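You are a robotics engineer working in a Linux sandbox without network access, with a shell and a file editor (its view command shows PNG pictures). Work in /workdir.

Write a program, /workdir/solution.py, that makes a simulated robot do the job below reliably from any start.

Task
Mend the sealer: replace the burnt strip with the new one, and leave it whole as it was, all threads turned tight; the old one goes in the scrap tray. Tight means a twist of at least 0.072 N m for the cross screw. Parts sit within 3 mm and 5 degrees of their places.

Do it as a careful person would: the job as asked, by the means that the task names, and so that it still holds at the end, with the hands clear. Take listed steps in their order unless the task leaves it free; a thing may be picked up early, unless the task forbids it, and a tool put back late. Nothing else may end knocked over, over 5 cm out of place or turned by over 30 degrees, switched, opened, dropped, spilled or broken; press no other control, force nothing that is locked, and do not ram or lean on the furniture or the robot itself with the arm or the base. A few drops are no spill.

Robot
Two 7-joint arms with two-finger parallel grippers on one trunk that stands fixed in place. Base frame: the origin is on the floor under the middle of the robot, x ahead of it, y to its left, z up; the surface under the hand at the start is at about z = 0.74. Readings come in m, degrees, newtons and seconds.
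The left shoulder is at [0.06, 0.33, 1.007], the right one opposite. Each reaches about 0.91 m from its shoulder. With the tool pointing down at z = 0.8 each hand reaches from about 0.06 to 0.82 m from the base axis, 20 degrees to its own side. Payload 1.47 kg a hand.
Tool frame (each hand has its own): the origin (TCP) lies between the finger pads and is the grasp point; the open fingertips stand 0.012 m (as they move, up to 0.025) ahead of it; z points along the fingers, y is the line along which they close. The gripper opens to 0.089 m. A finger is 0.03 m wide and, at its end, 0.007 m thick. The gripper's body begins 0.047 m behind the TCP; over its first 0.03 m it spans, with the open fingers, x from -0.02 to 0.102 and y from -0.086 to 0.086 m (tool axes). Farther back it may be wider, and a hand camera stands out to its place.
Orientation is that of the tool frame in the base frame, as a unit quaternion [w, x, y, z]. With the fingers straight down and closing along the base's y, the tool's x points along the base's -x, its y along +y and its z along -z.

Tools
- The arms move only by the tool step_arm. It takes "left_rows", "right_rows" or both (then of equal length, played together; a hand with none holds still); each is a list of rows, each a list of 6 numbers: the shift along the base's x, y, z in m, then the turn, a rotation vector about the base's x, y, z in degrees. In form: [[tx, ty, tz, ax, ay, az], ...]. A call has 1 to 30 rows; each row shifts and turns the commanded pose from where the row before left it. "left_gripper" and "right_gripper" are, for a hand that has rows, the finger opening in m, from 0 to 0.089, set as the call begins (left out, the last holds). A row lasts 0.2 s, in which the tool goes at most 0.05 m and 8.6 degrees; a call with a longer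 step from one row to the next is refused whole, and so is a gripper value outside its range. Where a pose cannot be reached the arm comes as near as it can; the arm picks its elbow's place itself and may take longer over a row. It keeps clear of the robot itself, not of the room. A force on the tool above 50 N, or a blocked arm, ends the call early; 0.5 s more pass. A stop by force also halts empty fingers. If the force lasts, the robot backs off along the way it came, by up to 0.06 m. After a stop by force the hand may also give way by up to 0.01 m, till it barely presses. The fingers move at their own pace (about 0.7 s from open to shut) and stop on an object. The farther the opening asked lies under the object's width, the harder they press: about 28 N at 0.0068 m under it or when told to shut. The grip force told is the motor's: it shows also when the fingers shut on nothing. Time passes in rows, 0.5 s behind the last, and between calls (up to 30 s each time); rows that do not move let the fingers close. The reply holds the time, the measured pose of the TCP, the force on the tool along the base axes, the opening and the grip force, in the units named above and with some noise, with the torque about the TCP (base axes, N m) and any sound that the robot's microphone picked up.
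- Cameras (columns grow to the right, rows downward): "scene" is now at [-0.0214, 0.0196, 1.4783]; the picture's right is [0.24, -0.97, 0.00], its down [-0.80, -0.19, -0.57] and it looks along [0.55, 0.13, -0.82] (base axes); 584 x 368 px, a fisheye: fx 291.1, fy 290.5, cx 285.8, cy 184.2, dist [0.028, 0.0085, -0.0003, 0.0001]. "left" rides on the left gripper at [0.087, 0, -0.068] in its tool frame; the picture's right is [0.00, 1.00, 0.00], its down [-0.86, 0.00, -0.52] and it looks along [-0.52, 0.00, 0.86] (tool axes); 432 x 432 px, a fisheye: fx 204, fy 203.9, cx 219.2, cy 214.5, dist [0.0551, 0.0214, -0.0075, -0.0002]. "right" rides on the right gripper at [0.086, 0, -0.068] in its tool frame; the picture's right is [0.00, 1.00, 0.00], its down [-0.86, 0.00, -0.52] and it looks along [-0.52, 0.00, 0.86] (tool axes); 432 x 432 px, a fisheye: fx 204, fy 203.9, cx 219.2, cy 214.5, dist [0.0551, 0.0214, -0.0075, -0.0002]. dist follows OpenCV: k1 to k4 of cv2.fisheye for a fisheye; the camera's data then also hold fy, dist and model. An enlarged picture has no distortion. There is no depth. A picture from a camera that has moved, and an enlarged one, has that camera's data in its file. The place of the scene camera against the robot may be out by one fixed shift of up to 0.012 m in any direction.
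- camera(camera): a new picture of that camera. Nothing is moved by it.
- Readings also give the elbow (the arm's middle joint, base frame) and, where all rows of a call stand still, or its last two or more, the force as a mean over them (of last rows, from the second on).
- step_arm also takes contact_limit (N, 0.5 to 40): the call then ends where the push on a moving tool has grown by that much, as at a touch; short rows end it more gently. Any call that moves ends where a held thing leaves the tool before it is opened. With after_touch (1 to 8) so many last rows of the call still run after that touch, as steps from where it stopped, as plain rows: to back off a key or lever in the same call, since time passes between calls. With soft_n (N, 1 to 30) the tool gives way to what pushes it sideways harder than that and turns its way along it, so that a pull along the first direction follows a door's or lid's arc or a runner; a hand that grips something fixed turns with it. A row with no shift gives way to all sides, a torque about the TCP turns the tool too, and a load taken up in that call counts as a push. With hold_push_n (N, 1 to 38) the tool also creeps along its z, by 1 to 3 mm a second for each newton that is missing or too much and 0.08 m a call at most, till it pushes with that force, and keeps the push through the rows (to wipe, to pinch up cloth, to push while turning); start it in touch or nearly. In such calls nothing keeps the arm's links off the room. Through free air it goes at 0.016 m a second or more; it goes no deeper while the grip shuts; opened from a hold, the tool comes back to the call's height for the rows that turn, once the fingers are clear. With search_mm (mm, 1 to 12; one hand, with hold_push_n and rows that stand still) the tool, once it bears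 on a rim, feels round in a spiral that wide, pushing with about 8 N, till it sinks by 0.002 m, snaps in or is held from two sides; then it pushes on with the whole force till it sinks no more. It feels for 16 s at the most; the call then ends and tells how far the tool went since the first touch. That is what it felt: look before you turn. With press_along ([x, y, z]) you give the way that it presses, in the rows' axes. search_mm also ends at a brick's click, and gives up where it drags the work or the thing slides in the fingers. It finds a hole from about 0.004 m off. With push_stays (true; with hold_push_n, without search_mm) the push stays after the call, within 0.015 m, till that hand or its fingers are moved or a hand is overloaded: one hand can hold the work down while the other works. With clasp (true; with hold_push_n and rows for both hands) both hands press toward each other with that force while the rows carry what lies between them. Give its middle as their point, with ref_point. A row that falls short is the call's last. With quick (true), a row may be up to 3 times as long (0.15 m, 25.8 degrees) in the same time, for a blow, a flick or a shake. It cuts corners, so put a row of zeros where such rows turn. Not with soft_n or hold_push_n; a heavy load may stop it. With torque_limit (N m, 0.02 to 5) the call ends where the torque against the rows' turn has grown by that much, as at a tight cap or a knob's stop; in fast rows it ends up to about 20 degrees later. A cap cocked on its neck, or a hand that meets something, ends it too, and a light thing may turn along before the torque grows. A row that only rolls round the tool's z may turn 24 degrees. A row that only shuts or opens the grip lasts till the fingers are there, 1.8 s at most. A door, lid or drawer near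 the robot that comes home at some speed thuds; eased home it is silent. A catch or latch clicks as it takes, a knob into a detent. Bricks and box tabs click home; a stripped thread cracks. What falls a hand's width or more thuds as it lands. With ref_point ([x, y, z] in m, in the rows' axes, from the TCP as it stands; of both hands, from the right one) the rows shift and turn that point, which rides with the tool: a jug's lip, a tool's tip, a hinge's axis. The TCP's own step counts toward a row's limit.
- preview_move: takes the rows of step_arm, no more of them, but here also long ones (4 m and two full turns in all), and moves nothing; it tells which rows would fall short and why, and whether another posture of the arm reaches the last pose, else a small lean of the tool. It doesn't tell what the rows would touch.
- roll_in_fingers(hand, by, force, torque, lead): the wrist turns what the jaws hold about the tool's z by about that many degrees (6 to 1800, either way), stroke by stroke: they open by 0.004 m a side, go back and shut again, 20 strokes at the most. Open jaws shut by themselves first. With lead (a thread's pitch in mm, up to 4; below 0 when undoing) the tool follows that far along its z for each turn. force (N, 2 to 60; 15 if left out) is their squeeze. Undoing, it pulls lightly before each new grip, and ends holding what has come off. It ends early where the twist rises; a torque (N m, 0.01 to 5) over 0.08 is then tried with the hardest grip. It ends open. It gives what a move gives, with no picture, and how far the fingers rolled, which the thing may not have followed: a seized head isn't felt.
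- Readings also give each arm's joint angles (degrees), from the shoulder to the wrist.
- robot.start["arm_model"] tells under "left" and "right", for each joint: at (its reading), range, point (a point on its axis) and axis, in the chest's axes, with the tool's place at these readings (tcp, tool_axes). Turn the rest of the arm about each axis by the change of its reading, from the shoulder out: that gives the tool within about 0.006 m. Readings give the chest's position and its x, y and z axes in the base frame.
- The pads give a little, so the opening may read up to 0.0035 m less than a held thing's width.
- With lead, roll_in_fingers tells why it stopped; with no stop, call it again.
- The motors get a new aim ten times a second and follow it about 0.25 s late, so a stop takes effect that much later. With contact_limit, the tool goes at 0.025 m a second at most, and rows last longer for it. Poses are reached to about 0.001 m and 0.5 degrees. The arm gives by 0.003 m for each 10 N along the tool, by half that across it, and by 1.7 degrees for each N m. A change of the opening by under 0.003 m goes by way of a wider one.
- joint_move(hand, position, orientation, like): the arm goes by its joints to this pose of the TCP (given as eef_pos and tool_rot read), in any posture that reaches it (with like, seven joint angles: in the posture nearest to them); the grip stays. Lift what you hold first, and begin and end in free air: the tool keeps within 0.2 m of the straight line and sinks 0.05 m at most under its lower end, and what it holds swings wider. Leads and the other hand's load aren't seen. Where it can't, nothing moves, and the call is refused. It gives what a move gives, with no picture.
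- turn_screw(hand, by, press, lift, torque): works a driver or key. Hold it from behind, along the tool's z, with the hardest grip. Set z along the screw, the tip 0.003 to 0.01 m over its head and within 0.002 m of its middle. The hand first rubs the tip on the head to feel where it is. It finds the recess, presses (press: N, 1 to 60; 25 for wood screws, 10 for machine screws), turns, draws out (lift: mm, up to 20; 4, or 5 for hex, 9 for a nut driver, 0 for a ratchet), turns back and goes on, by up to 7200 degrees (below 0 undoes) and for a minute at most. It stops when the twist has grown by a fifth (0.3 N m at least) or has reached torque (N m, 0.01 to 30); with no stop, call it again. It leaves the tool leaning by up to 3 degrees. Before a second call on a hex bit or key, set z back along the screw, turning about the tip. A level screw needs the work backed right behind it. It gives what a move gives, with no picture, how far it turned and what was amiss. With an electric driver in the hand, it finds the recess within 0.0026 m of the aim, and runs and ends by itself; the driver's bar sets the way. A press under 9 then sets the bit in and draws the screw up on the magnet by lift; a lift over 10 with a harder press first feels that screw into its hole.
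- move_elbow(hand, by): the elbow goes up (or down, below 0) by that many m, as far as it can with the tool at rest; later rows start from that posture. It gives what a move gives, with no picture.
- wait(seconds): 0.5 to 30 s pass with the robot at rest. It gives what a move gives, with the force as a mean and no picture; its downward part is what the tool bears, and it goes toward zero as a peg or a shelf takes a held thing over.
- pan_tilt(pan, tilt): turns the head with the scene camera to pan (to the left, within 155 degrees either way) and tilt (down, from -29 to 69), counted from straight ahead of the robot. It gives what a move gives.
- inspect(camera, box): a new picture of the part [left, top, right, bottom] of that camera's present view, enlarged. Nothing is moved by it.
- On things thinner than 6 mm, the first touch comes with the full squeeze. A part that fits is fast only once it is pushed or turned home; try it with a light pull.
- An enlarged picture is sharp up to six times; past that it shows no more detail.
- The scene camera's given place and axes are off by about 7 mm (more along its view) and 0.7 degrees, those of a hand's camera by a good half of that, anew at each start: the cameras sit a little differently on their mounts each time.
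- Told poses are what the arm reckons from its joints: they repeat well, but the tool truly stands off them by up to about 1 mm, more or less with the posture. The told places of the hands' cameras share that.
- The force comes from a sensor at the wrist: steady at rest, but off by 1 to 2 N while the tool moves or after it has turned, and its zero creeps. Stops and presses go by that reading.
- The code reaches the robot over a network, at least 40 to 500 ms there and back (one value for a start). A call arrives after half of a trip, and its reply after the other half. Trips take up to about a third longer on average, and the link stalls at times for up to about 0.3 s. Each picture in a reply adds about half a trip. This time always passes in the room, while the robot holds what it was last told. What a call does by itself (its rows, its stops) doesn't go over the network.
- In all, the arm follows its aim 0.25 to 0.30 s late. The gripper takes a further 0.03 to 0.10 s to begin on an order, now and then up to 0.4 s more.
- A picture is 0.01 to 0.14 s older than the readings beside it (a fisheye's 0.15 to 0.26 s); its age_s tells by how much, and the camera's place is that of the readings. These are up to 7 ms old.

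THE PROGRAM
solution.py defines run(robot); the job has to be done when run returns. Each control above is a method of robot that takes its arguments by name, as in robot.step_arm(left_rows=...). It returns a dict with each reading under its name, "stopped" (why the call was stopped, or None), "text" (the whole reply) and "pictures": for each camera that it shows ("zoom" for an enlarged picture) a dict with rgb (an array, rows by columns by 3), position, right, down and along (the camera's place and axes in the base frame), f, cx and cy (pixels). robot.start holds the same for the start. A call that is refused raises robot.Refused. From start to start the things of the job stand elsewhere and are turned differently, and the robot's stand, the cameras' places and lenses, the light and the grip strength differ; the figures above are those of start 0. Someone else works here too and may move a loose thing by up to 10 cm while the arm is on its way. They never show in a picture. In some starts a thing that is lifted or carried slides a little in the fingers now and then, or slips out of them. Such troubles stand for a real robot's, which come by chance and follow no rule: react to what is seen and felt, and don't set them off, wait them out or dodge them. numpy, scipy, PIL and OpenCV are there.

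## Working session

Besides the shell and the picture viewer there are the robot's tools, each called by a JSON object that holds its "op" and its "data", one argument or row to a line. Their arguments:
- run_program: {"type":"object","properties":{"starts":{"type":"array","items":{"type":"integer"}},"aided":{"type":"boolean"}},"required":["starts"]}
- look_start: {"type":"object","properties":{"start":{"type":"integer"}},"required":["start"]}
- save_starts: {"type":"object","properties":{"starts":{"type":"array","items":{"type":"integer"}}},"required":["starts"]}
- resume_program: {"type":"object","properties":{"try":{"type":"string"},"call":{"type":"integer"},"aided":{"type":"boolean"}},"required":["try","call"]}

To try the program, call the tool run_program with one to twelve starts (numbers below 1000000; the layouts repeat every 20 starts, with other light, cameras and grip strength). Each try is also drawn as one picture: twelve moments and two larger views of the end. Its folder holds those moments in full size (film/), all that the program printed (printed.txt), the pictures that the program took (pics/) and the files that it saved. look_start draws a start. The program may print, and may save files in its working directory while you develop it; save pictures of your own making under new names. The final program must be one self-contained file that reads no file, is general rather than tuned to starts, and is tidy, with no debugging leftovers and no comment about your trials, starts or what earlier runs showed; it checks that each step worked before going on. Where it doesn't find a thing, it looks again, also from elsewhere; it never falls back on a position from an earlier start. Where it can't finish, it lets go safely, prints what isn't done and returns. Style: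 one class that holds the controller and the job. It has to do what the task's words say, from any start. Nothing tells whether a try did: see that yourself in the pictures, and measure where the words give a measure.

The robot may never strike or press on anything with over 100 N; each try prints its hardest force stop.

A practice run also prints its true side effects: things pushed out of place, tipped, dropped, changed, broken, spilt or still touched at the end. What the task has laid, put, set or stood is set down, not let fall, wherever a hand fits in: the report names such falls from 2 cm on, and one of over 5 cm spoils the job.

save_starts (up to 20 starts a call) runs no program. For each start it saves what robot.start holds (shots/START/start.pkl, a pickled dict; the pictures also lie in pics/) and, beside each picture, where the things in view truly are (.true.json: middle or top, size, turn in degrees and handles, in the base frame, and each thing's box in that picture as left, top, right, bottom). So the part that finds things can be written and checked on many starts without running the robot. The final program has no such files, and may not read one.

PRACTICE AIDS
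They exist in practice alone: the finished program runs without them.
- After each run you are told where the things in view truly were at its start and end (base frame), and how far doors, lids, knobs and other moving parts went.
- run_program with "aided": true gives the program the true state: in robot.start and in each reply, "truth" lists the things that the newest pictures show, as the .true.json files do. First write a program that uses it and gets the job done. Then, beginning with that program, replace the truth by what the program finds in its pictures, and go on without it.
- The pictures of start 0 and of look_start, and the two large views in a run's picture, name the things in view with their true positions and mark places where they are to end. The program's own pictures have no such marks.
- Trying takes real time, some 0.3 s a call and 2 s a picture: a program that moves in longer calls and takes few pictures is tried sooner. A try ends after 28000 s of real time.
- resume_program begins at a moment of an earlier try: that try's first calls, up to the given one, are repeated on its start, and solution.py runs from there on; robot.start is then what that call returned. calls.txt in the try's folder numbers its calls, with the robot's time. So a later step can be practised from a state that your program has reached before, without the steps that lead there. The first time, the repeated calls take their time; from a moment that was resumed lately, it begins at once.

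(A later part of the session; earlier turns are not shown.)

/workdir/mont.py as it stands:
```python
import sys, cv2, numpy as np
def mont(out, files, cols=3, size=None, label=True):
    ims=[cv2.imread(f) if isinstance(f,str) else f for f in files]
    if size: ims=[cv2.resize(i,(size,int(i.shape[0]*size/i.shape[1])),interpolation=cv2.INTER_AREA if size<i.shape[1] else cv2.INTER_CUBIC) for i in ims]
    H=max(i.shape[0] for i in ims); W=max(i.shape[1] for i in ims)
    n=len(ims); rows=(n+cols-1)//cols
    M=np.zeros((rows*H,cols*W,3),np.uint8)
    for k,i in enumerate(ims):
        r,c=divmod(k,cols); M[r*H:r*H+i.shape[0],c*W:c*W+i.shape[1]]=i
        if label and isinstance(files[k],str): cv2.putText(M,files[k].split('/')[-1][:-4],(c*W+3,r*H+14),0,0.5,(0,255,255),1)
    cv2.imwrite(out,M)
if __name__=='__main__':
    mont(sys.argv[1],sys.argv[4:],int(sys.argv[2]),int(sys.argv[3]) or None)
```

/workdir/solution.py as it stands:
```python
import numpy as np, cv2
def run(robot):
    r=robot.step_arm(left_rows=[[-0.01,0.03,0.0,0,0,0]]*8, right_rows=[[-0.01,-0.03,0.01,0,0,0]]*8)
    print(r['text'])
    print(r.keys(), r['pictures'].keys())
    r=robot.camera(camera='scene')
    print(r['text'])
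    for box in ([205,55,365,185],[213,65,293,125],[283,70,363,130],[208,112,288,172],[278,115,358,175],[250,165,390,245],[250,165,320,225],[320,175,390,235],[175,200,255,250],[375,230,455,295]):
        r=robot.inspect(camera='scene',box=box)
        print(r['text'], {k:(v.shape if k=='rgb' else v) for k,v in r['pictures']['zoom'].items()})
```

View /workdir/v/a.png

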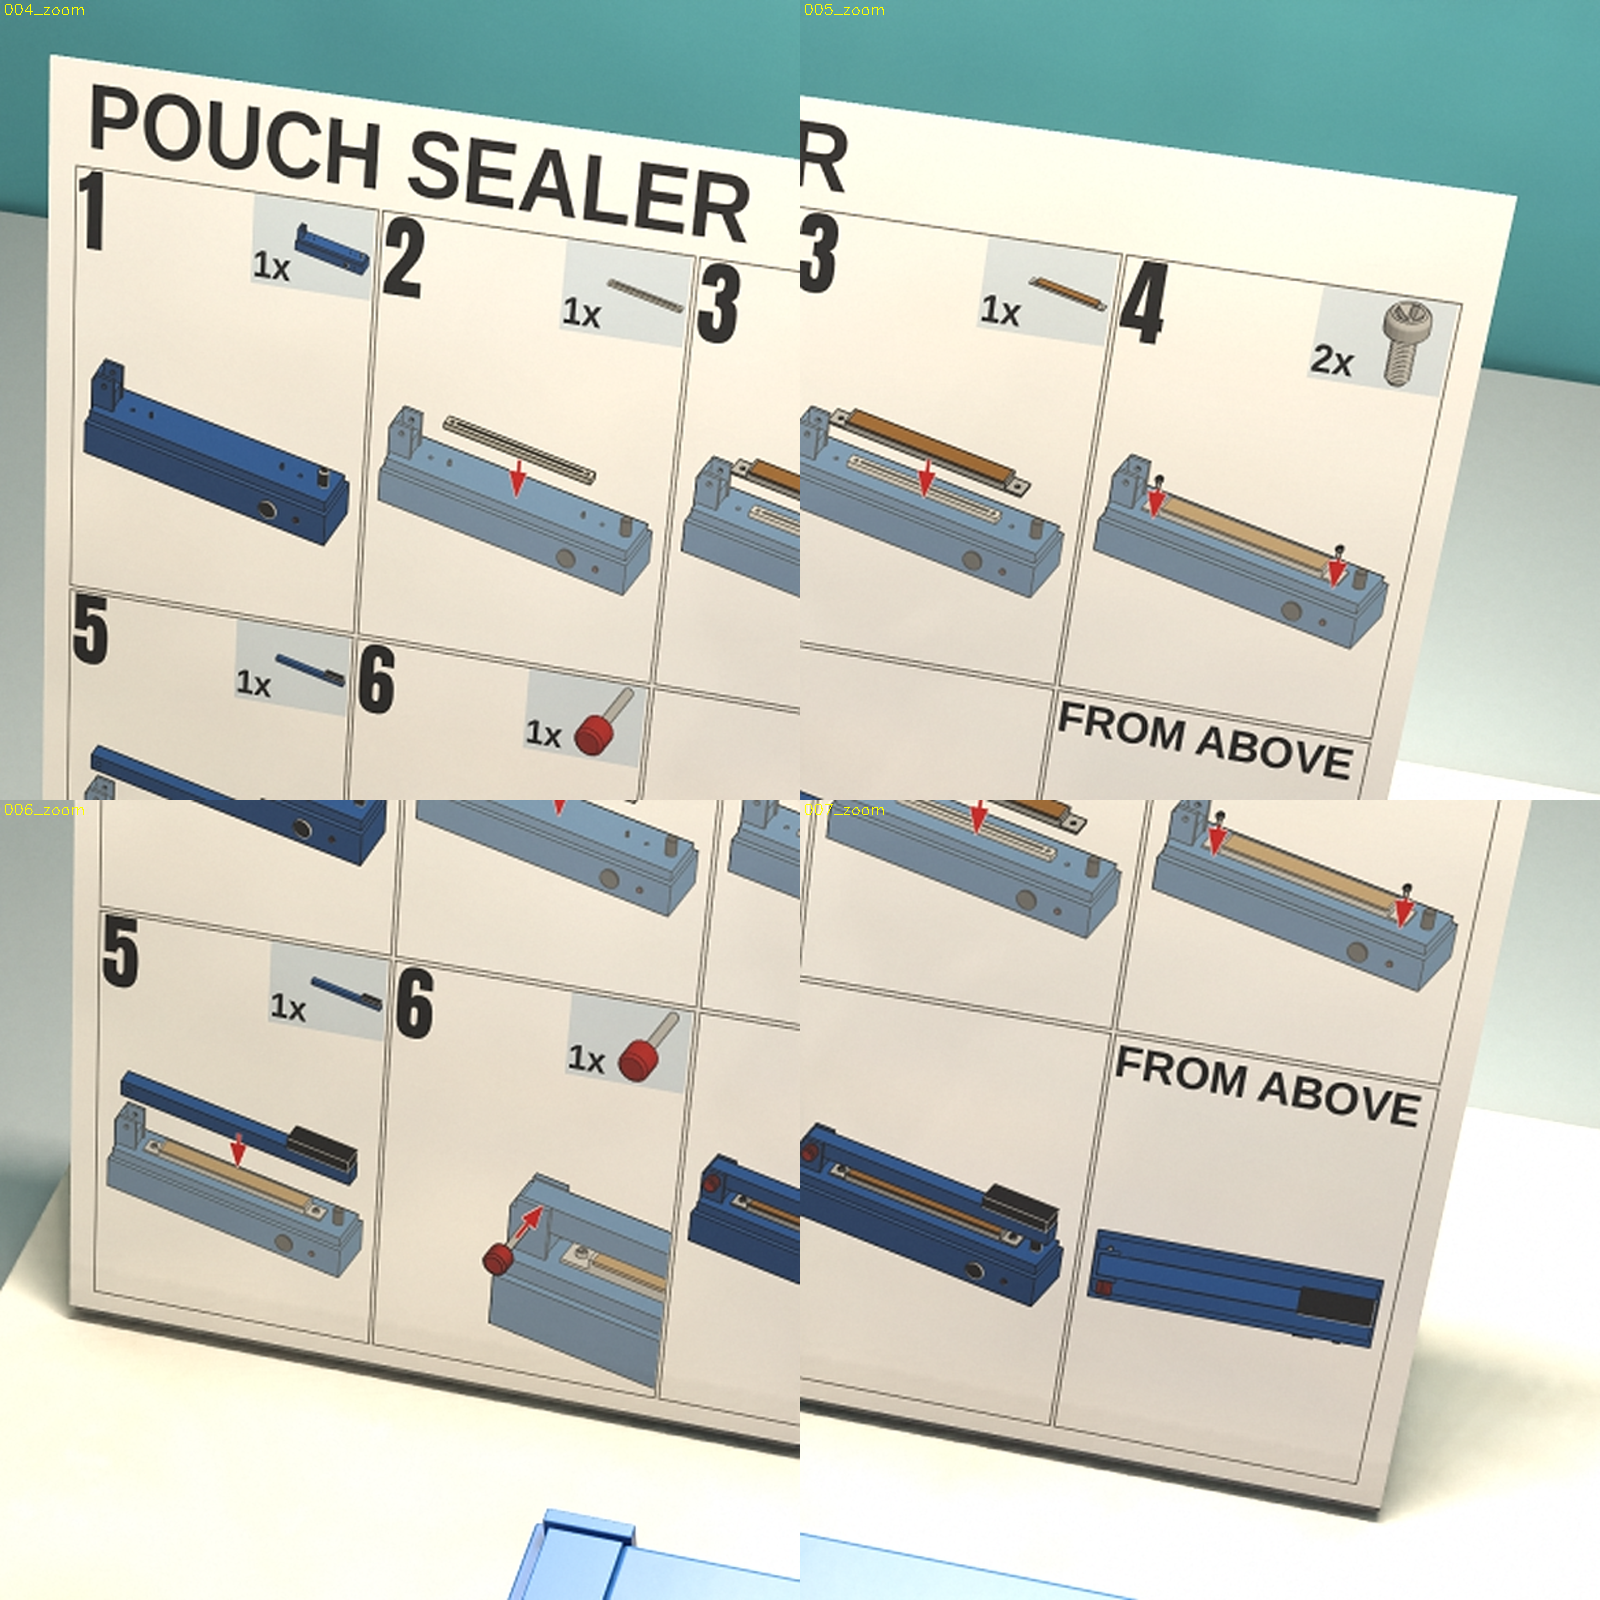

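View /workdir/v/b.png

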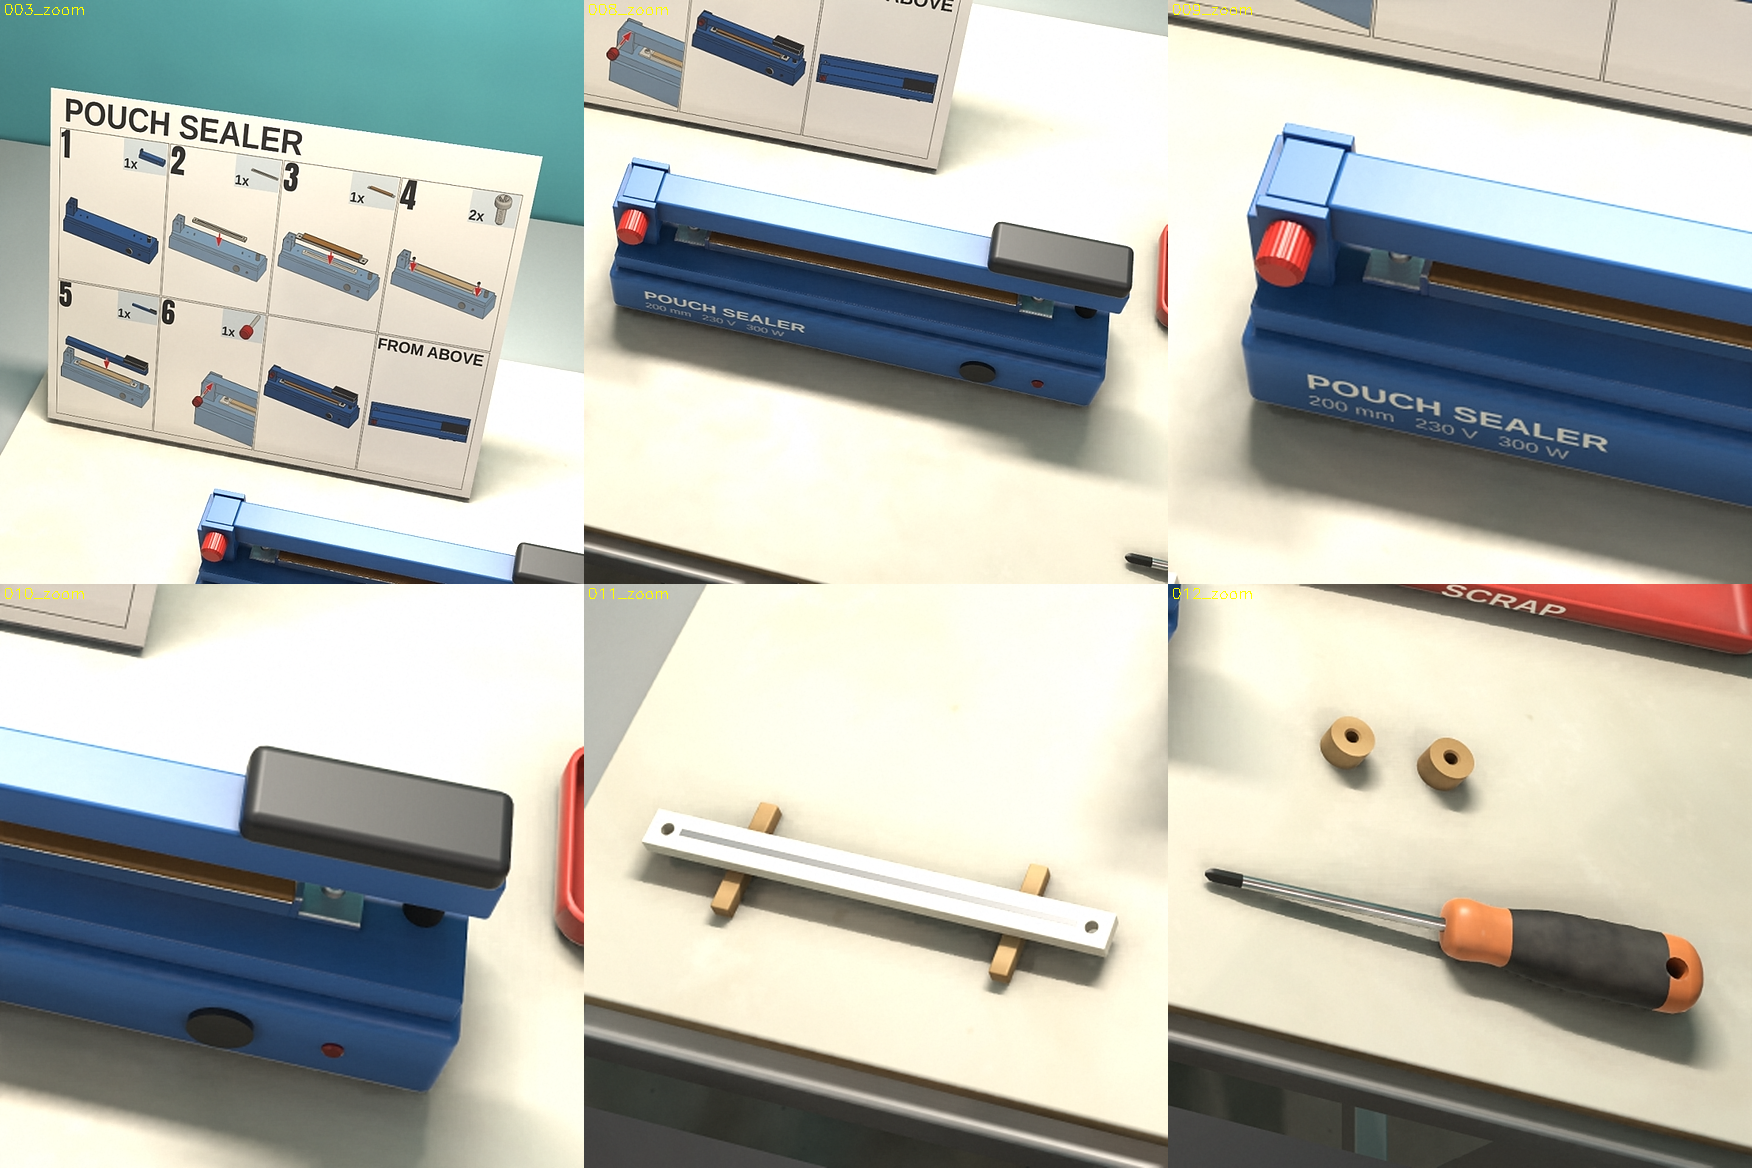

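```bash
cd /workdir
cat > devlib.py <<'EOF'
import numpy as np, cv2, json, pickle
from scipy.spatial.transform import Rotation as Rot
DOWN=np.diag([-1.,1.,-1.])
def rx(d): return Rot.from_euler('x',d,degrees=True).as_matrix()
def ry(d): return Rot.from_euler('y',d,degrees=True).as_matrix()
def rz(d): return Rot.from_euler('z',d,degrees=True).as_matrix()
def A(*a): return np.array(a,float)
np.set_printoptions(precision=4,suppress=True,linewidth=200)
def project(p,X):
    X=np.atleast_2d(X)-p['position']
    c=np.stack([X@p['right'],X@p['down'],X@p['along']],1)
    if p.get('model')=='fisheye':
        r=np.hypot(c[:,0],c[:,1]); th=np.arctan2(r,c[:,2]); k=p['dist']
        td=th*(1+k[0]*th**2+k[1]*th**4+k[2]*th**6+k[3]*th**8)
        s=td/np.maximum(r,1e-9)
        return np.stack([p['cx']+p['f']*c[:,0]*s,p['cy']+p['fy']*c[:,1]*s],1)
    return np.stack([p['cx']+p['f']*c[:,0]/c[:,2],p['cy']+p['f']*c[:,1]/c[:,2]],1)
class Dev:
    def __init__(s,robot):
        s.robot=robot; s.r=robot.start; s.cam={}; s.log=[]
        for c,p in robot.start.get('pictures',{}).items(): s.cam[c]=p
    def call(s,name,**kw):
        s.r=getattr(s.robot,name)(**kw); return s.r
    def pos(s,h): return np.array(s.r[h+'_eef_pos'])
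    def rot(s,h):
        q=s.r[h+'_tool_rot']; return Rot.from_quat([q[1],q[2],q[3],q[0]]).as_matrix()
    def F(s,h): return np.array(s.r[h+'_ft_force'])
    def show(s,h,tag=''):
        r=s.r
        print(tag,h,'p',s.pos(h),'rv',np.round(Rot.from_matrix(s.rot(h)@DOWN.T).as_rotvec(degrees=True),1),'F',r[h+'_ft_force'],'T',r[h+'_torque'],'open',r[h+'_opening'],r[h+'_gripper_force'],'stop',r['stopped'],'t',r['time_s'])
        extra=[l for l in r['text'].split('\n') if not l.startswith(('time_s','left_','right_','left joints','right joints','chest','head pan'))]
        if extra: print('    >>',' | '.join(extra))
    def truth(s,*names):
        for t in s.r.get('truth',{}).get('things',[]) if isinstance(s.r.get('truth'),dict) else s.r.get('truth',[]):
            if not names or any(n in t['name'] for n in names): print('    truth',{k:v for k,v in t.items() if k!='box'})
    def move(s,h,p=None,R=None,grip=None,step=0.04,ang=8.0,still=0,**kw):
        d=np.zeros(3) if p is None else np.array(p,float)-s.pos(h)
        w=np.zeros(3) if R is None else Rot.from_matrix(R@s.rot(h).T).as_rotvec(degrees=True)
        return s.rel(h,d,w,grip,step,ang,still,**kw)
    def rel(s,h,d,w=(0,0,0),grip=None,step=0.04,ang=8.0,still=0,**kw):
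        d=np.array(d,float); w=np.array(w,float)
        n=max(1,int(np.ceil(max(np.linalg.norm(d)/step,np.linalg.norm(w)/ang))))
        rows=[list(map(float,np.r_[d,w]/n))]*n+[[0.]*6]*still
        while rows:
            k={h+'_rows':rows[:30],**kw}; rows=rows[30:]
            if grip is not None: k[h+'_gripper']=grip
            s.call('step_arm',**k)
            if s.r['stopped']: break
        return s.r
    def grip(s,h,w): return s.call('step_arm',**{h+'_rows':[[0.]*6],h+'_gripper':w})
    def pic(s,c):
        s.call('camera',camera=c); s.cam[c]=s.r['pictures'][c]; return s.cam[c]
    def zoom(s,c,X,size):
        p=s.cam[c]; u=project(p,X)[0]; d=np.linalg.norm(np.array(X)-p['position']); hw=p['f']*size/2/d
        s.call('inspect',camera=c,box=[int(round(v)) for v in (u[0]-hw,u[1]-hw,u[0]+hw,u[1]+hw)])
        return s.r['pictures']['zoom']
EOF
cat > run.sh <<'EOF'
#!/bin/bash
# builds solution.py from devlib.py and stdin
cat /workdir/devlib.py - > /workdir/solution.py
EOF
chmod +x run.sh; ./run.sh <<'EOF'
def run(robot):
    d=Dev(robot); h='left'
    print(type(robot.start.get('truth')))
    d.grip(h,0.04)
    d.move(h,[0.36,0.182,0.90],DOWN); d.show(h); d.pic(h); d.truth()
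    d.zoom(h,[0.375,0.182,0.846],0.07)
    d.zoom(h,[0.40,0.15,0.82],0.05)
    d.move(h,[0.363,0.182,0.853],DOWN,step=0.02); d.show(h); d.pic(h)
    d.zoom(h,[0.372,0.182,0.846],0.07)
    d.grip(h,0.0); d.show(h); d.pic(h)
    d.zoom(h,[0.372,0.182,0.846],0.07)
    d.zoom('scene',[0.372,0.182,0.846],0.12)
    for i in range(6):
        d.rel(h,[-0.01,0,0],step=0.005,still=2); d.show(h)
    d.pic(h); d.truth('pin','arm')
    d.zoom(h,d.pos(h)+[0.03,0,-0.005],0.09)
    d.zoom('scene',[0.372,0.182,0.846],0.12)
    d.rel(h,[-0.02,0,0.0]); d.pic(h)
    d.zoom(h,[0.382,0.182,0.846],0.05)
EOF
```

```text
(no output)
```

{"op": "run_program", "data": {
  "starts": [0],
  "aided": true
}}

```text
start 0: the program crashed; ended at 5 s after 5 calls; force stops 0; side effects: none; picture: runs/003_start0/film.png
truly, at the start (base frame, m): new strip middle [0.272, 0.3, 0.764], turned -90.0 degrees; strip cover middle [0.402, 0.03, 0.82], turned -90.0 degrees; sealer arm middle [0.402, 0.027, 0.851], turned -90.0 degrees; hinge pin middle [0.395, 0.182, 0.846], turned -90.0 degrees; sealer scrap top [0.48, -0.305, 0.756], turned -90.0 degrees; sealer body middle [0.4, 0.03, 0.805], turned -90.0 degrees; scrap tray middle [0.48, -0.305, 0.762], turned -90.0 degrees; sealer board middle [0.467, 0.0, 0.754], turned -90.0 degrees; cross screwdriver middle [0.262, -0.27, 0.767], turned 90.0 degrees; leaflet middle [0.635, 0.2, 0.885], turned -90.0 degrees
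truly, at the end (base frame, m): new strip middle [0.272, 0.3, 0.764], turned -90.0 degrees; strip cover middle [0.402, 0.03, 0.82], turned -90.0 degrees; sealer arm middle [0.402, 0.027, 0.851], turned -90.0 degrees; hinge pin middle [0.395, 0.182, 0.846], turned -90.0 degrees; cross screw middle [0.402, 0.148, 0.813], turned -90.0 degrees; sealer scrap top [0.48, -0.305, 0.756], turned -90.0 degrees; sealer body middle [0.4, 0.03, 0.805], turned -90.0 degrees; sealer board middle [0.467, 0.0, 0.754], turned -90.0 degrees; leaflet middle [0.635, 0.2, 0.885], turned -90.0 degrees; scrap tray middle [0.48, -0.305, 0.762], turned -90.0 degrees; cross screwdriver middle [0.262, -0.27, 0.767], turned 90.0 degrees
<class 'list'>
 left p [0.3595 0.1824 0.9004] rv [0.1 0.2 0. ] F [-0.1, 0.1, 0.1] T [0.0, -0.02, -0.01] open 0.0399 0.1 stop None t 3.5
    truth {'name': 'new strip', 'centre': [0.272, 0.3, 0.764], 'size': [0.2, 0.016, 0.008], 'yaw': -90.0, 'tilt': 0, 'foot_top_z': [0.76, 0.768]}
    truth {'name': 'strip cover', 'centre': [0.402, 0.03, 0.82], 'size': [0.258, 0.028, 0.012], 'yaw': -90.0, 'tilt': 0, 'foot_top_z': [0.814, 0.826]}
    truth {'name': 'sealer arm', 'centre': [0.402, 0.027, 0.851], 'size': [0.331, 0.034, 0.043], 'yaw': -90.0, 'tilt': 0, 'foot_top_z': [0.83, 0.873]}
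    truth {'name': 'hinge pin', 'centre': [0.395, 0.182, 0.846], 'size': [0.018, 0.018, 0.062], 'yaw': -90.0, 'tilt': 92, 'foot_top_z': [0.836, 0.856]}
    truth {'name': 'sealer scrap', 'top': [0.48, -0.305, 0.756], 'size': [0.244, 0.079], 'yaw': -90.0}
    truth {'name': 'sealer body', 'centre': [0.4, 0.03, 0.805], 'size': [0.34, 0.087, 0.106], 'yaw': -90.0, 'tilt': 0, 'foot_top_z': [0.752, 0.858]}
    truth {'name': 'sealer board', 'centre': [0.467, 0.0, 0.754], 'size': [0.88, 0.53, 0.028], 'yaw': -90.0, 'tilt': 0, 'foot_top_z': [0.74, 0.768]}
    truth {'name': 'leaflet', 'centre': [0.635, 0.2, 0.885], 'size': [0.42, 0.193, 0.265], 'yaw': -90.0, 'tilt': 0, 'foot_top_z': [0.752, 1.017]}
    truth {'name': 'scrap tray', 'centre': [0.48, -0.305, 0.762], 'size': [0.25, 0.085, 0.02], 'yaw': -90.0, 'tilt': 0, 'foot_top_z': [0.752, 0.772]}
    truth {'name': 'cross screwdriver', 'centre': [0.262, -0.27, 0.767], 'size': [0.204, 0.034, 0.031], 'yaw': 90.0, 'tilt': 0, 'foot_top_z': [0.752, 0.783], 'handles': [[0.262, -0.326, 0.767]]}
Traceback (most recent call last):
  File "solution.py", line 64, in run
    d.move(h,[0.363,0.182,0.853],DOWN,step=0.02); d.show(h); d.pic(h)
    ~~~~~~^^^^^^^^^^^^^^^^^^^^^^^^^^^^^^^^^^^^^^
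  File "solution.py", line 37, in move
    d=np.zeros(3) if p is None else np.array(p,float)-s.pos(h)
                                                      ~~~~~^^^
  File "solution.py", line 24, in pos
    def pos(s,h): return np.array(s.r[h+'_eef_pos'])
                                  ~~~^^^^^^^^^^^^^^
KeyError: 'left_eef_pos'
```

```bash
cd /workdir; python3 - <<'EOF'
s=open('devlib.py').read()
s=s.replace("s.r=getattr(s.robot,name)(**kw); return s.r","s.r={**s.r,**getattr(s.robot,name)(**kw)}; return s.r")
open('devlib.py','w').write(s)
s=open('solution.py').read()
s=s.replace("s.r=getattr(s.robot,name)(**kw); return s.r","s.r={**s.r,**getattr(s.robot,name)(**kw)}; return s.r").replace("d.pic(h); d.truth()","d.pic(h)")
s=s.replace("d.zoom(h,[0.40,0.15,0.82],0.05)","d.zoom(h,[0.40,0.15,0.82],0.05); d.truth('screw')")
open('solution.py','w').write(s)
EOF
```

```text
(no output)
```

{"op": "run_program", "data": {
  "starts": [0],
  "aided": true
}}

```text
start 0: the program ran to its end; ended at 23 s after 24 calls; force stops 0; side effects: sealer pin is still touched; picture: runs/004_start0/film.png
truly, at the start (base frame, m): new strip middle [0.272, 0.3, 0.764], turned -90.0 degrees; strip cover middle [0.402, 0.03, 0.82], turned -90.0 degrees; sealer arm middle [0.402, 0.027, 0.851], turned -90.0 degrees; hinge pin middle [0.395, 0.182, 0.846], turned -90.0 degrees; sealer scrap top [0.48, -0.305, 0.756], turned -90.0 degrees; sealer body middle [0.4, 0.03, 0.805], turned -90.0 degrees; scrap tray middle [0.48, -0.305, 0.762], turned -90.0 degrees; sealer board middle [0.467, 0.0, 0.754], turned -90.0 degrees; cross screwdriver middle [0.262, -0.27, 0.767], turned 90.0 degrees; leaflet middle [0.635, 0.2, 0.885], turned -90.0 degrees
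truly, at the end (base frame, m): new strip middle [0.272, 0.3, 0.764], turned -90.0 degrees; strip cover middle [0.402, 0.03, 0.82], turned -90.0 degrees; sealer arm middle [0.402, 0.027, 0.851], turned -90.0 degrees; hinge pin middle [0.316, 0.182, 0.845], turned -90.0 degrees; sealer scrap top [0.48, -0.305, 0.756], turned -90.0 degrees; sealer body middle [0.4, 0.03, 0.805], turned -90.0 degrees; sealer board middle [0.467, 0.0, 0.754], turned -90.0 degrees; scrap tray middle [0.48, -0.305, 0.762], turned -90.0 degrees; leaflet middle [0.635, 0.2, 0.885], turned -90.0 degrees; cross screwdriver middle [0.262, -0.27, 0.767], turned 90.0 degrees
<class 'list'>
 left p [0.3595 0.1824 0.9004] rv [0.1 0.2 0. ] F [-0.1, 0.1, 0.1] T [0.0, -0.02, -0.01] open 0.0399 0.1 stop None t 3.5
    truth {'name': 'cross screw', 'centre': [0.402, 0.148, 0.813], 'size': [0.009, 0.009, 0.016], 'yaw': -90.0, 'tilt': 0, 'foot_top_z': [0.805, 0.821]}
    truth {'name': 'cross screwdriver', 'centre': [0.262, -0.27, 0.767], 'size': [0.204, 0.034, 0.031], 'yaw': 90.0, 'tilt': 0, 'foot_top_z': [0.752, 0.783], 'handles': [[0.262, -0.326, 0.767]]}
 left p [0.3634 0.1816 0.8526] rv [0.1 0.1 0. ] F [0.0, 0.2, 0.0] T [-0.02, -0.01, -0.01] open 0.0399 0.1 stop None t 6.3
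 left p [0.3634 0.1815 0.8529] rv [0. 0. 0.] F [0.0, 0.1, -0.1] T [-0.02, 0.01, 0.0] open 0.0175 27.7 stop None t 8.6
 left p [0.3538 0.1819 0.8528] rv [ 0.   0.  -0.1] F [-0.1, -0.1, -0.2] T [0.03, -0.01, 0.0] open 0.0175 27.5 stop None t 11.8
 left p [0.3437 0.1814 0.8528] rv [0. 0. 0.] F [0.0, 0.0, 0.0] T [0.0, 0.0, -0.01] open 0.0175 28.0 stop None t 13.4
 left p [0.3336 0.1812 0.853 ] rv [0. 0. 0.] F [0.2, -0.2, 0.0] T [0.03, 0.03, 0.0] open 0.0175 28.1 stop None t 15.1
 left p [0.3237 0.1811 0.8529] rv [0. 0. 0.] F [0.0, -0.1, 0.0] T [0.02, 0.01, 0.0] open 0.0175 28.2 stop None t 16.7
 left p [0.3134 0.1819 0.853 ] rv [0. 0. 0.] F [-0.2, -0.2, 0.1] T [0.04, -0.03, -0.01] open 0.0175 27.7 stop None t 18.3
 left p [0.3036 0.1813 0.853 ] rv [0. 0. 0.] F [0.0, -0.2, 0.1] T [0.03, 0.01, 0.0] open 0.0175 28.5 stop None t 19.9
    truth {'name': 'sealer arm', 'centre': [0.402, 0.027, 0.851], 'size': [0.331, 0.034, 0.043], 'yaw': -90.0, 'tilt': 0, 'foot_top_z': [0.83, 0.873]}
    truth {'name': 'hinge pin', 'centre': [0.336, 0.182, 0.846], 'size': [0.018, 0.018, 0.062], 'yaw': -90.0, 'tilt': 91, 'foot_top_z': [0.836, 0.855]}
```

```bash
cd /workdir; python3 mont.py v/a.png 4 432 $(ls runs/004_start0/pics/*.png | grep -v 000_)
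```

```text
(no output)
```

View /workdir/v/a.png

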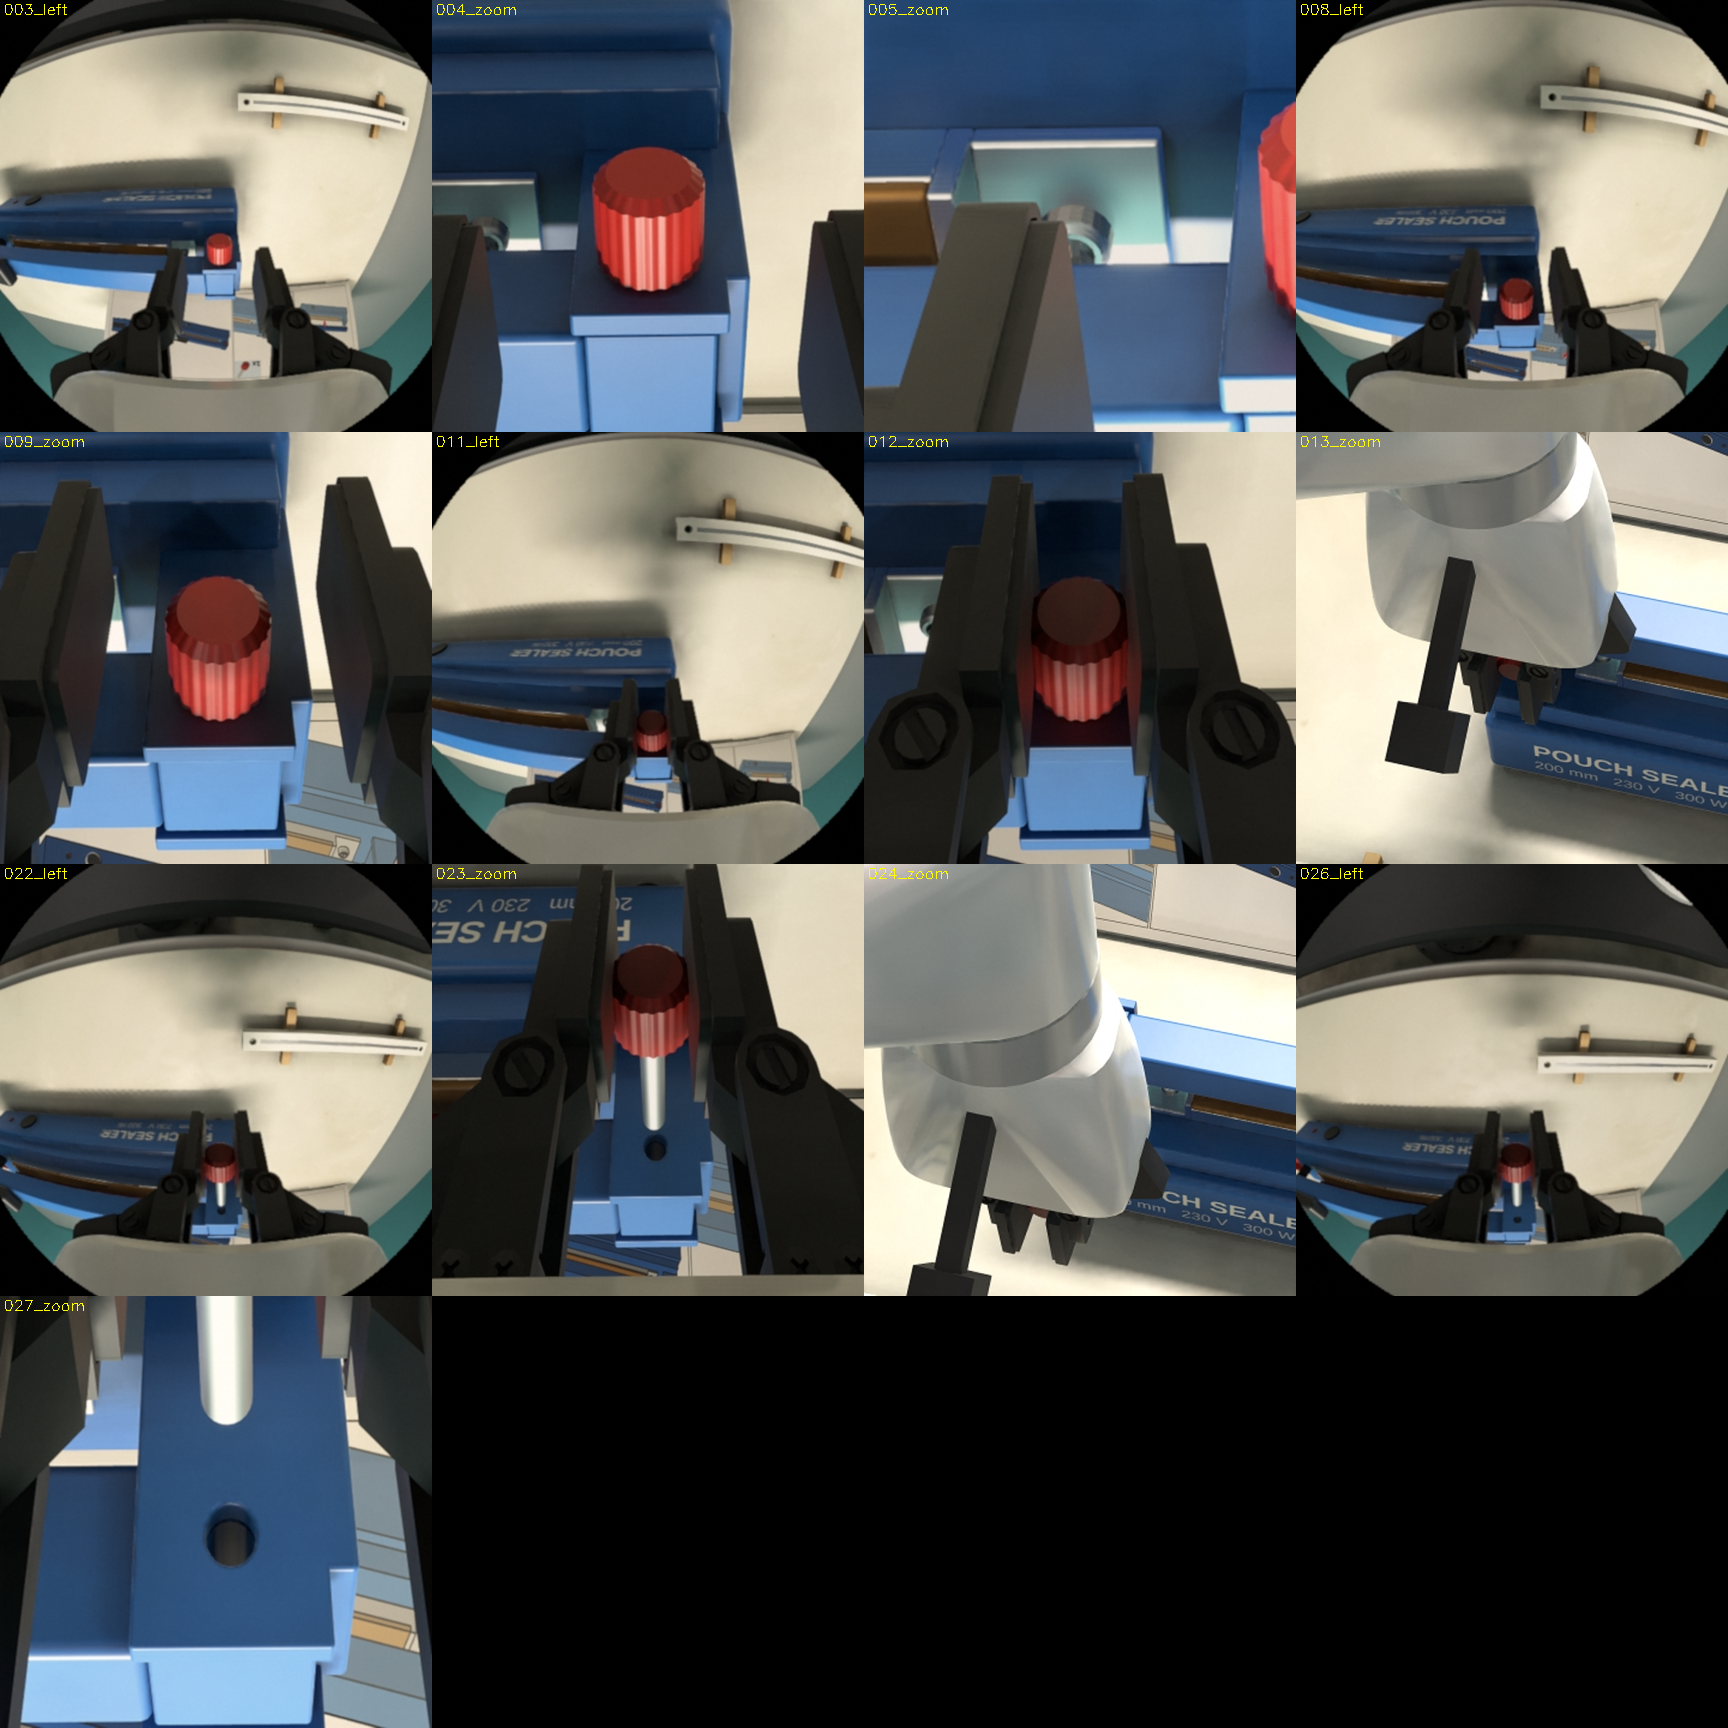

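```bash
cd /workdir; tail -3 runs/004_start0/calls.txt; ./run.sh <<'EOF'
def run(robot):
    d=Dev(robot); h='left'
    d.rel(h,[0,0,0.03])
    d.move(h,[0.33,0.30,0.86],DOWN)
    d.move(h,[0.38,0.32,0.80],DOWN); d.pic('scene')
    d.rel(h,[0,0,-0.04],contact_limit=3,step=0.002); d.show(h,'touch')
    d.pic(h); d.truth('pin')
    d.grip(h,0.035); d.rel(h,[0,0,0.05]); d.pic(h); d.truth('pin'); d.zoom(h,[0.40,0.32,0.76],0.1)
    # fingertip length against opening
    d.move(h,[0.40,0.25,0.80])
    for w in (0.0,0.02,0.04,0.06,0.089):
        d.grip(h,w)
        d.rel(h,[0,0,-0.04],contact_limit=2,step=0.001); d.show(h,'tips %.3f'%w)
        d.rel(h,[0,0,0.004])
    d.rel(h,[0,0,0.17],grip=0.05)
    d.move(h,[0.402,0.02,0.93],rz(-90)@DOWN); d.show(h); print(d.r['left_joint angles'])
    d.pic(h); d.truth('pin')
    d.move(h,[0.402,0.01,0.856],rz(-90)@DOWN); d.show(h)
    d.grip(h,0.0); d.show(h)
    d.pic(h); d.pic('scene')
    for i in range(4):
        d.rel(h,[0,0,0.01],still=2); d.show(h)
    d.rel(h,[0,0,0.03]); d.pic('scene'); d.truth('arm')
    d.zoom('scene',[0.4,0.15,0.87],0.15)
    d.zoom('scene',[0.4,-0.1,0.87],0.15)
    d.move(h,[0.30,0.01,0.92]); d.move(h,[0.30,0.01,0.80]);
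    d.rel(h,[0,0,-0.05],contact_limit=4,step=0.002); d.show(h,'touch')
    d.grip(h,0.045); d.rel(h,[0,0,0.12]); d.pic(h); d.truth('arm')
    d.move(h,[0.402,0.148,0.88],DOWN); d.pic(h)
    d.zoom(h,[0.402,0.148,0.82],0.04)
    d.zoom(h,[0.402,0.182,0.83],0.08)
    d.move(h,[0.47,0.148,0.88],DOWN); d.pic(h)
    d.zoom(h,[0.402,0.148,0.82],0.04)
    d.zoom(h,[0.402,0.182,0.83],0.08); d.truth('screw','strip')
EOF
```

```text
22 22.3 s step_arm
23 22.6 s camera
24 23.1 s inspect
```

{"op": "resume_program", "data": {
  "try": "004_start0",
  "call": 22,
  "aided": true
}}

```text
start 0: the program ran to its end; ended at 96 s after 55 calls; force stops 2, the hardest at 85 N; side effects: sealer body is still touched; picture: runs/005_start0/film.png
truly, at the start (base frame, m): new strip middle [0.272, 0.3, 0.764], turned -90.0 degrees; strip cover middle [0.402, 0.03, 0.82], turned -90.0 degrees; sealer arm middle [0.402, 0.027, 0.851], turned -90.0 degrees; hinge pin middle [0.395, 0.182, 0.846], turned -90.0 degrees; sealer scrap top [0.48, -0.305, 0.756], turned -90.0 degrees; sealer body middle [0.4, 0.03, 0.805], turned -90.0 degrees; scrap tray middle [0.48, -0.305, 0.762], turned -90.0 degrees; sealer board middle [0.467, 0.0, 0.754], turned -90.0 degrees; cross screwdriver middle [0.262, -0.27, 0.767], turned 90.0 degrees; leaflet middle [0.635, 0.2, 0.885], turned -90.0 degrees
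truly, at the end (base frame, m): new strip middle [0.272, 0.3, 0.764], turned -90.0 degrees; strip cover middle [0.402, 0.03, 0.82], turned -90.0 degrees; sealer arm middle [0.404, 0.027, 0.851], turned -89.0 degrees; hinge pin middle [0.411, 0.335, 0.761], turned 93.0 degrees; cross screw middle [0.403, 0.148, 0.813], turned -90.0 degrees; sealer scrap top [0.48, -0.305, 0.756], turned -90.0 degrees; sealer body middle [0.401, 0.03, 0.805], turned -90.0 degrees; sealer board middle [0.467, 0.0, 0.754], turned -90.0 degrees; leaflet middle [0.635, 0.2, 0.885], turned -90.0 degrees; scrap tray middle [0.48, -0.305, 0.762], turned -90.0 degrees; cross screwdriver middle [0.262, -0.27, 0.767], turned 90.0 degrees
   >> left hand out of reach, approached as far as the arm can: row 1 (row 1: joint 7 at its end (1 is at the shoulder); short by 0.012 m and 0.0 degrees) | stops so far: 1, the hardest at 85 N
 left p [0.4027 0.0203 0.9034] rv [  0.    0.3 -89.1] F [-0.1, -0.2, 0.0] T [0.03, -0.02, -0.01] open 0.0 20.7 stop None t 70.1
    >> stops so far: 1, the hardest at 85 N
 left p [0.4026 0.0203 0.9134] rv [  0.    0.3 -89.1] F [-0.1, -0.2, 0.1] T [0.03, -0.01, -0.01] open 0.0 20.6 stop None t 72.4
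    >> stops so far: 1, the hardest at 85 N
 left p [0.4023 0.0203 0.9234] rv [  0.    0.3 -89.1] F [-0.1, -0.3, -0.2] T [0.05, -0.02, -0.01] open 0.0 21.1 stop None t 73.8
    >> stops so far: 1, the hardest at 85 N
 left p [0.4022 0.0199 0.9332] rv [  0.    0.3 -89.1] F [-0.1, -0.1, -0.2] T [0.02, -0.02, -0.01] open 0.0 20.9 stop None t 75.2
    >> stops so far: 1, the hardest at 85 N
 left p [0.4024 0.0197 0.9435] rv [  0.    0.3 -89.1] F [-0.1, -0.2, -0.2] T [0.03, -0.02, -0.01] open 0.0 21.0 stop None t 76.6
    >> stops so far: 1, the hardest at 85 N
    truth {'name': 'sealer arm', 'centre': [0.402, 0.027, 0.851], 'size': [0.331, 0.034, 0.043], 'yaw': -90.0, 'tilt': 0, 'foot_top_z': [0.83, 0.873]}
touch left p [0.2995 0.0097 0.7767] rv [  0.    0.3 -89.1] F [0.0, 0.2, 0.4] T [-0.01, -0.01, 0.01] open 0.0 20.8 stop stopped in row 14 (left hand): the force on the tool changed by as much as was asked; the commanded pose now lies on the row's line, as far along as the tool got t 85.4
    >> stops so far: 1, the hardest at 85 N | stopped in row 14 (left hand): the force on the tool changed by as much as was asked; the commanded pose now lies on the row's line, as far along as the tool got
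    truth {'name': 'sealer arm', 'centre': [0.402, 0.027, 0.851], 'size': [0.331, 0.034, 0.043], 'yaw': -90.0, 'tilt': 0, 'foot_top_z': [0.83, 0.873]}
    truth {'name': 'new strip', 'centre': [0.272, 0.3, 0.764], 'size': [0.2, 0.016, 0.008], 'yaw': -90.0, 'tilt': 0, 'foot_top_z': [0.76, 0.768]}
    truth {'name': 'strip cover', 'centre': [0.402, 0.03, 0.82], 'size': [0.258, 0.028, 0.012], 'yaw': -90.0, 'tilt': 0, 'foot_top_z': [0.814, 0.826]}
    truth {'name': 'cross screw', 'centre': [0.403, 0.148, 0.813], 'size': [0.009, 0.009, 0.016], 'yaw': -90.0, 'tilt': 0, 'foot_top_z': [0.805, 0.821]}
    truth {'name': 'cross screwdriver', 'centre': [0.262, -0.27, 0.767], 'size': [0.204, 0.034, 0.031], 'yaw': 90.0, 'tilt': 0, 'foot_top_z': [0.752, 0.783], 'handles': [[0.262, -0.327, 0.767]]}
```

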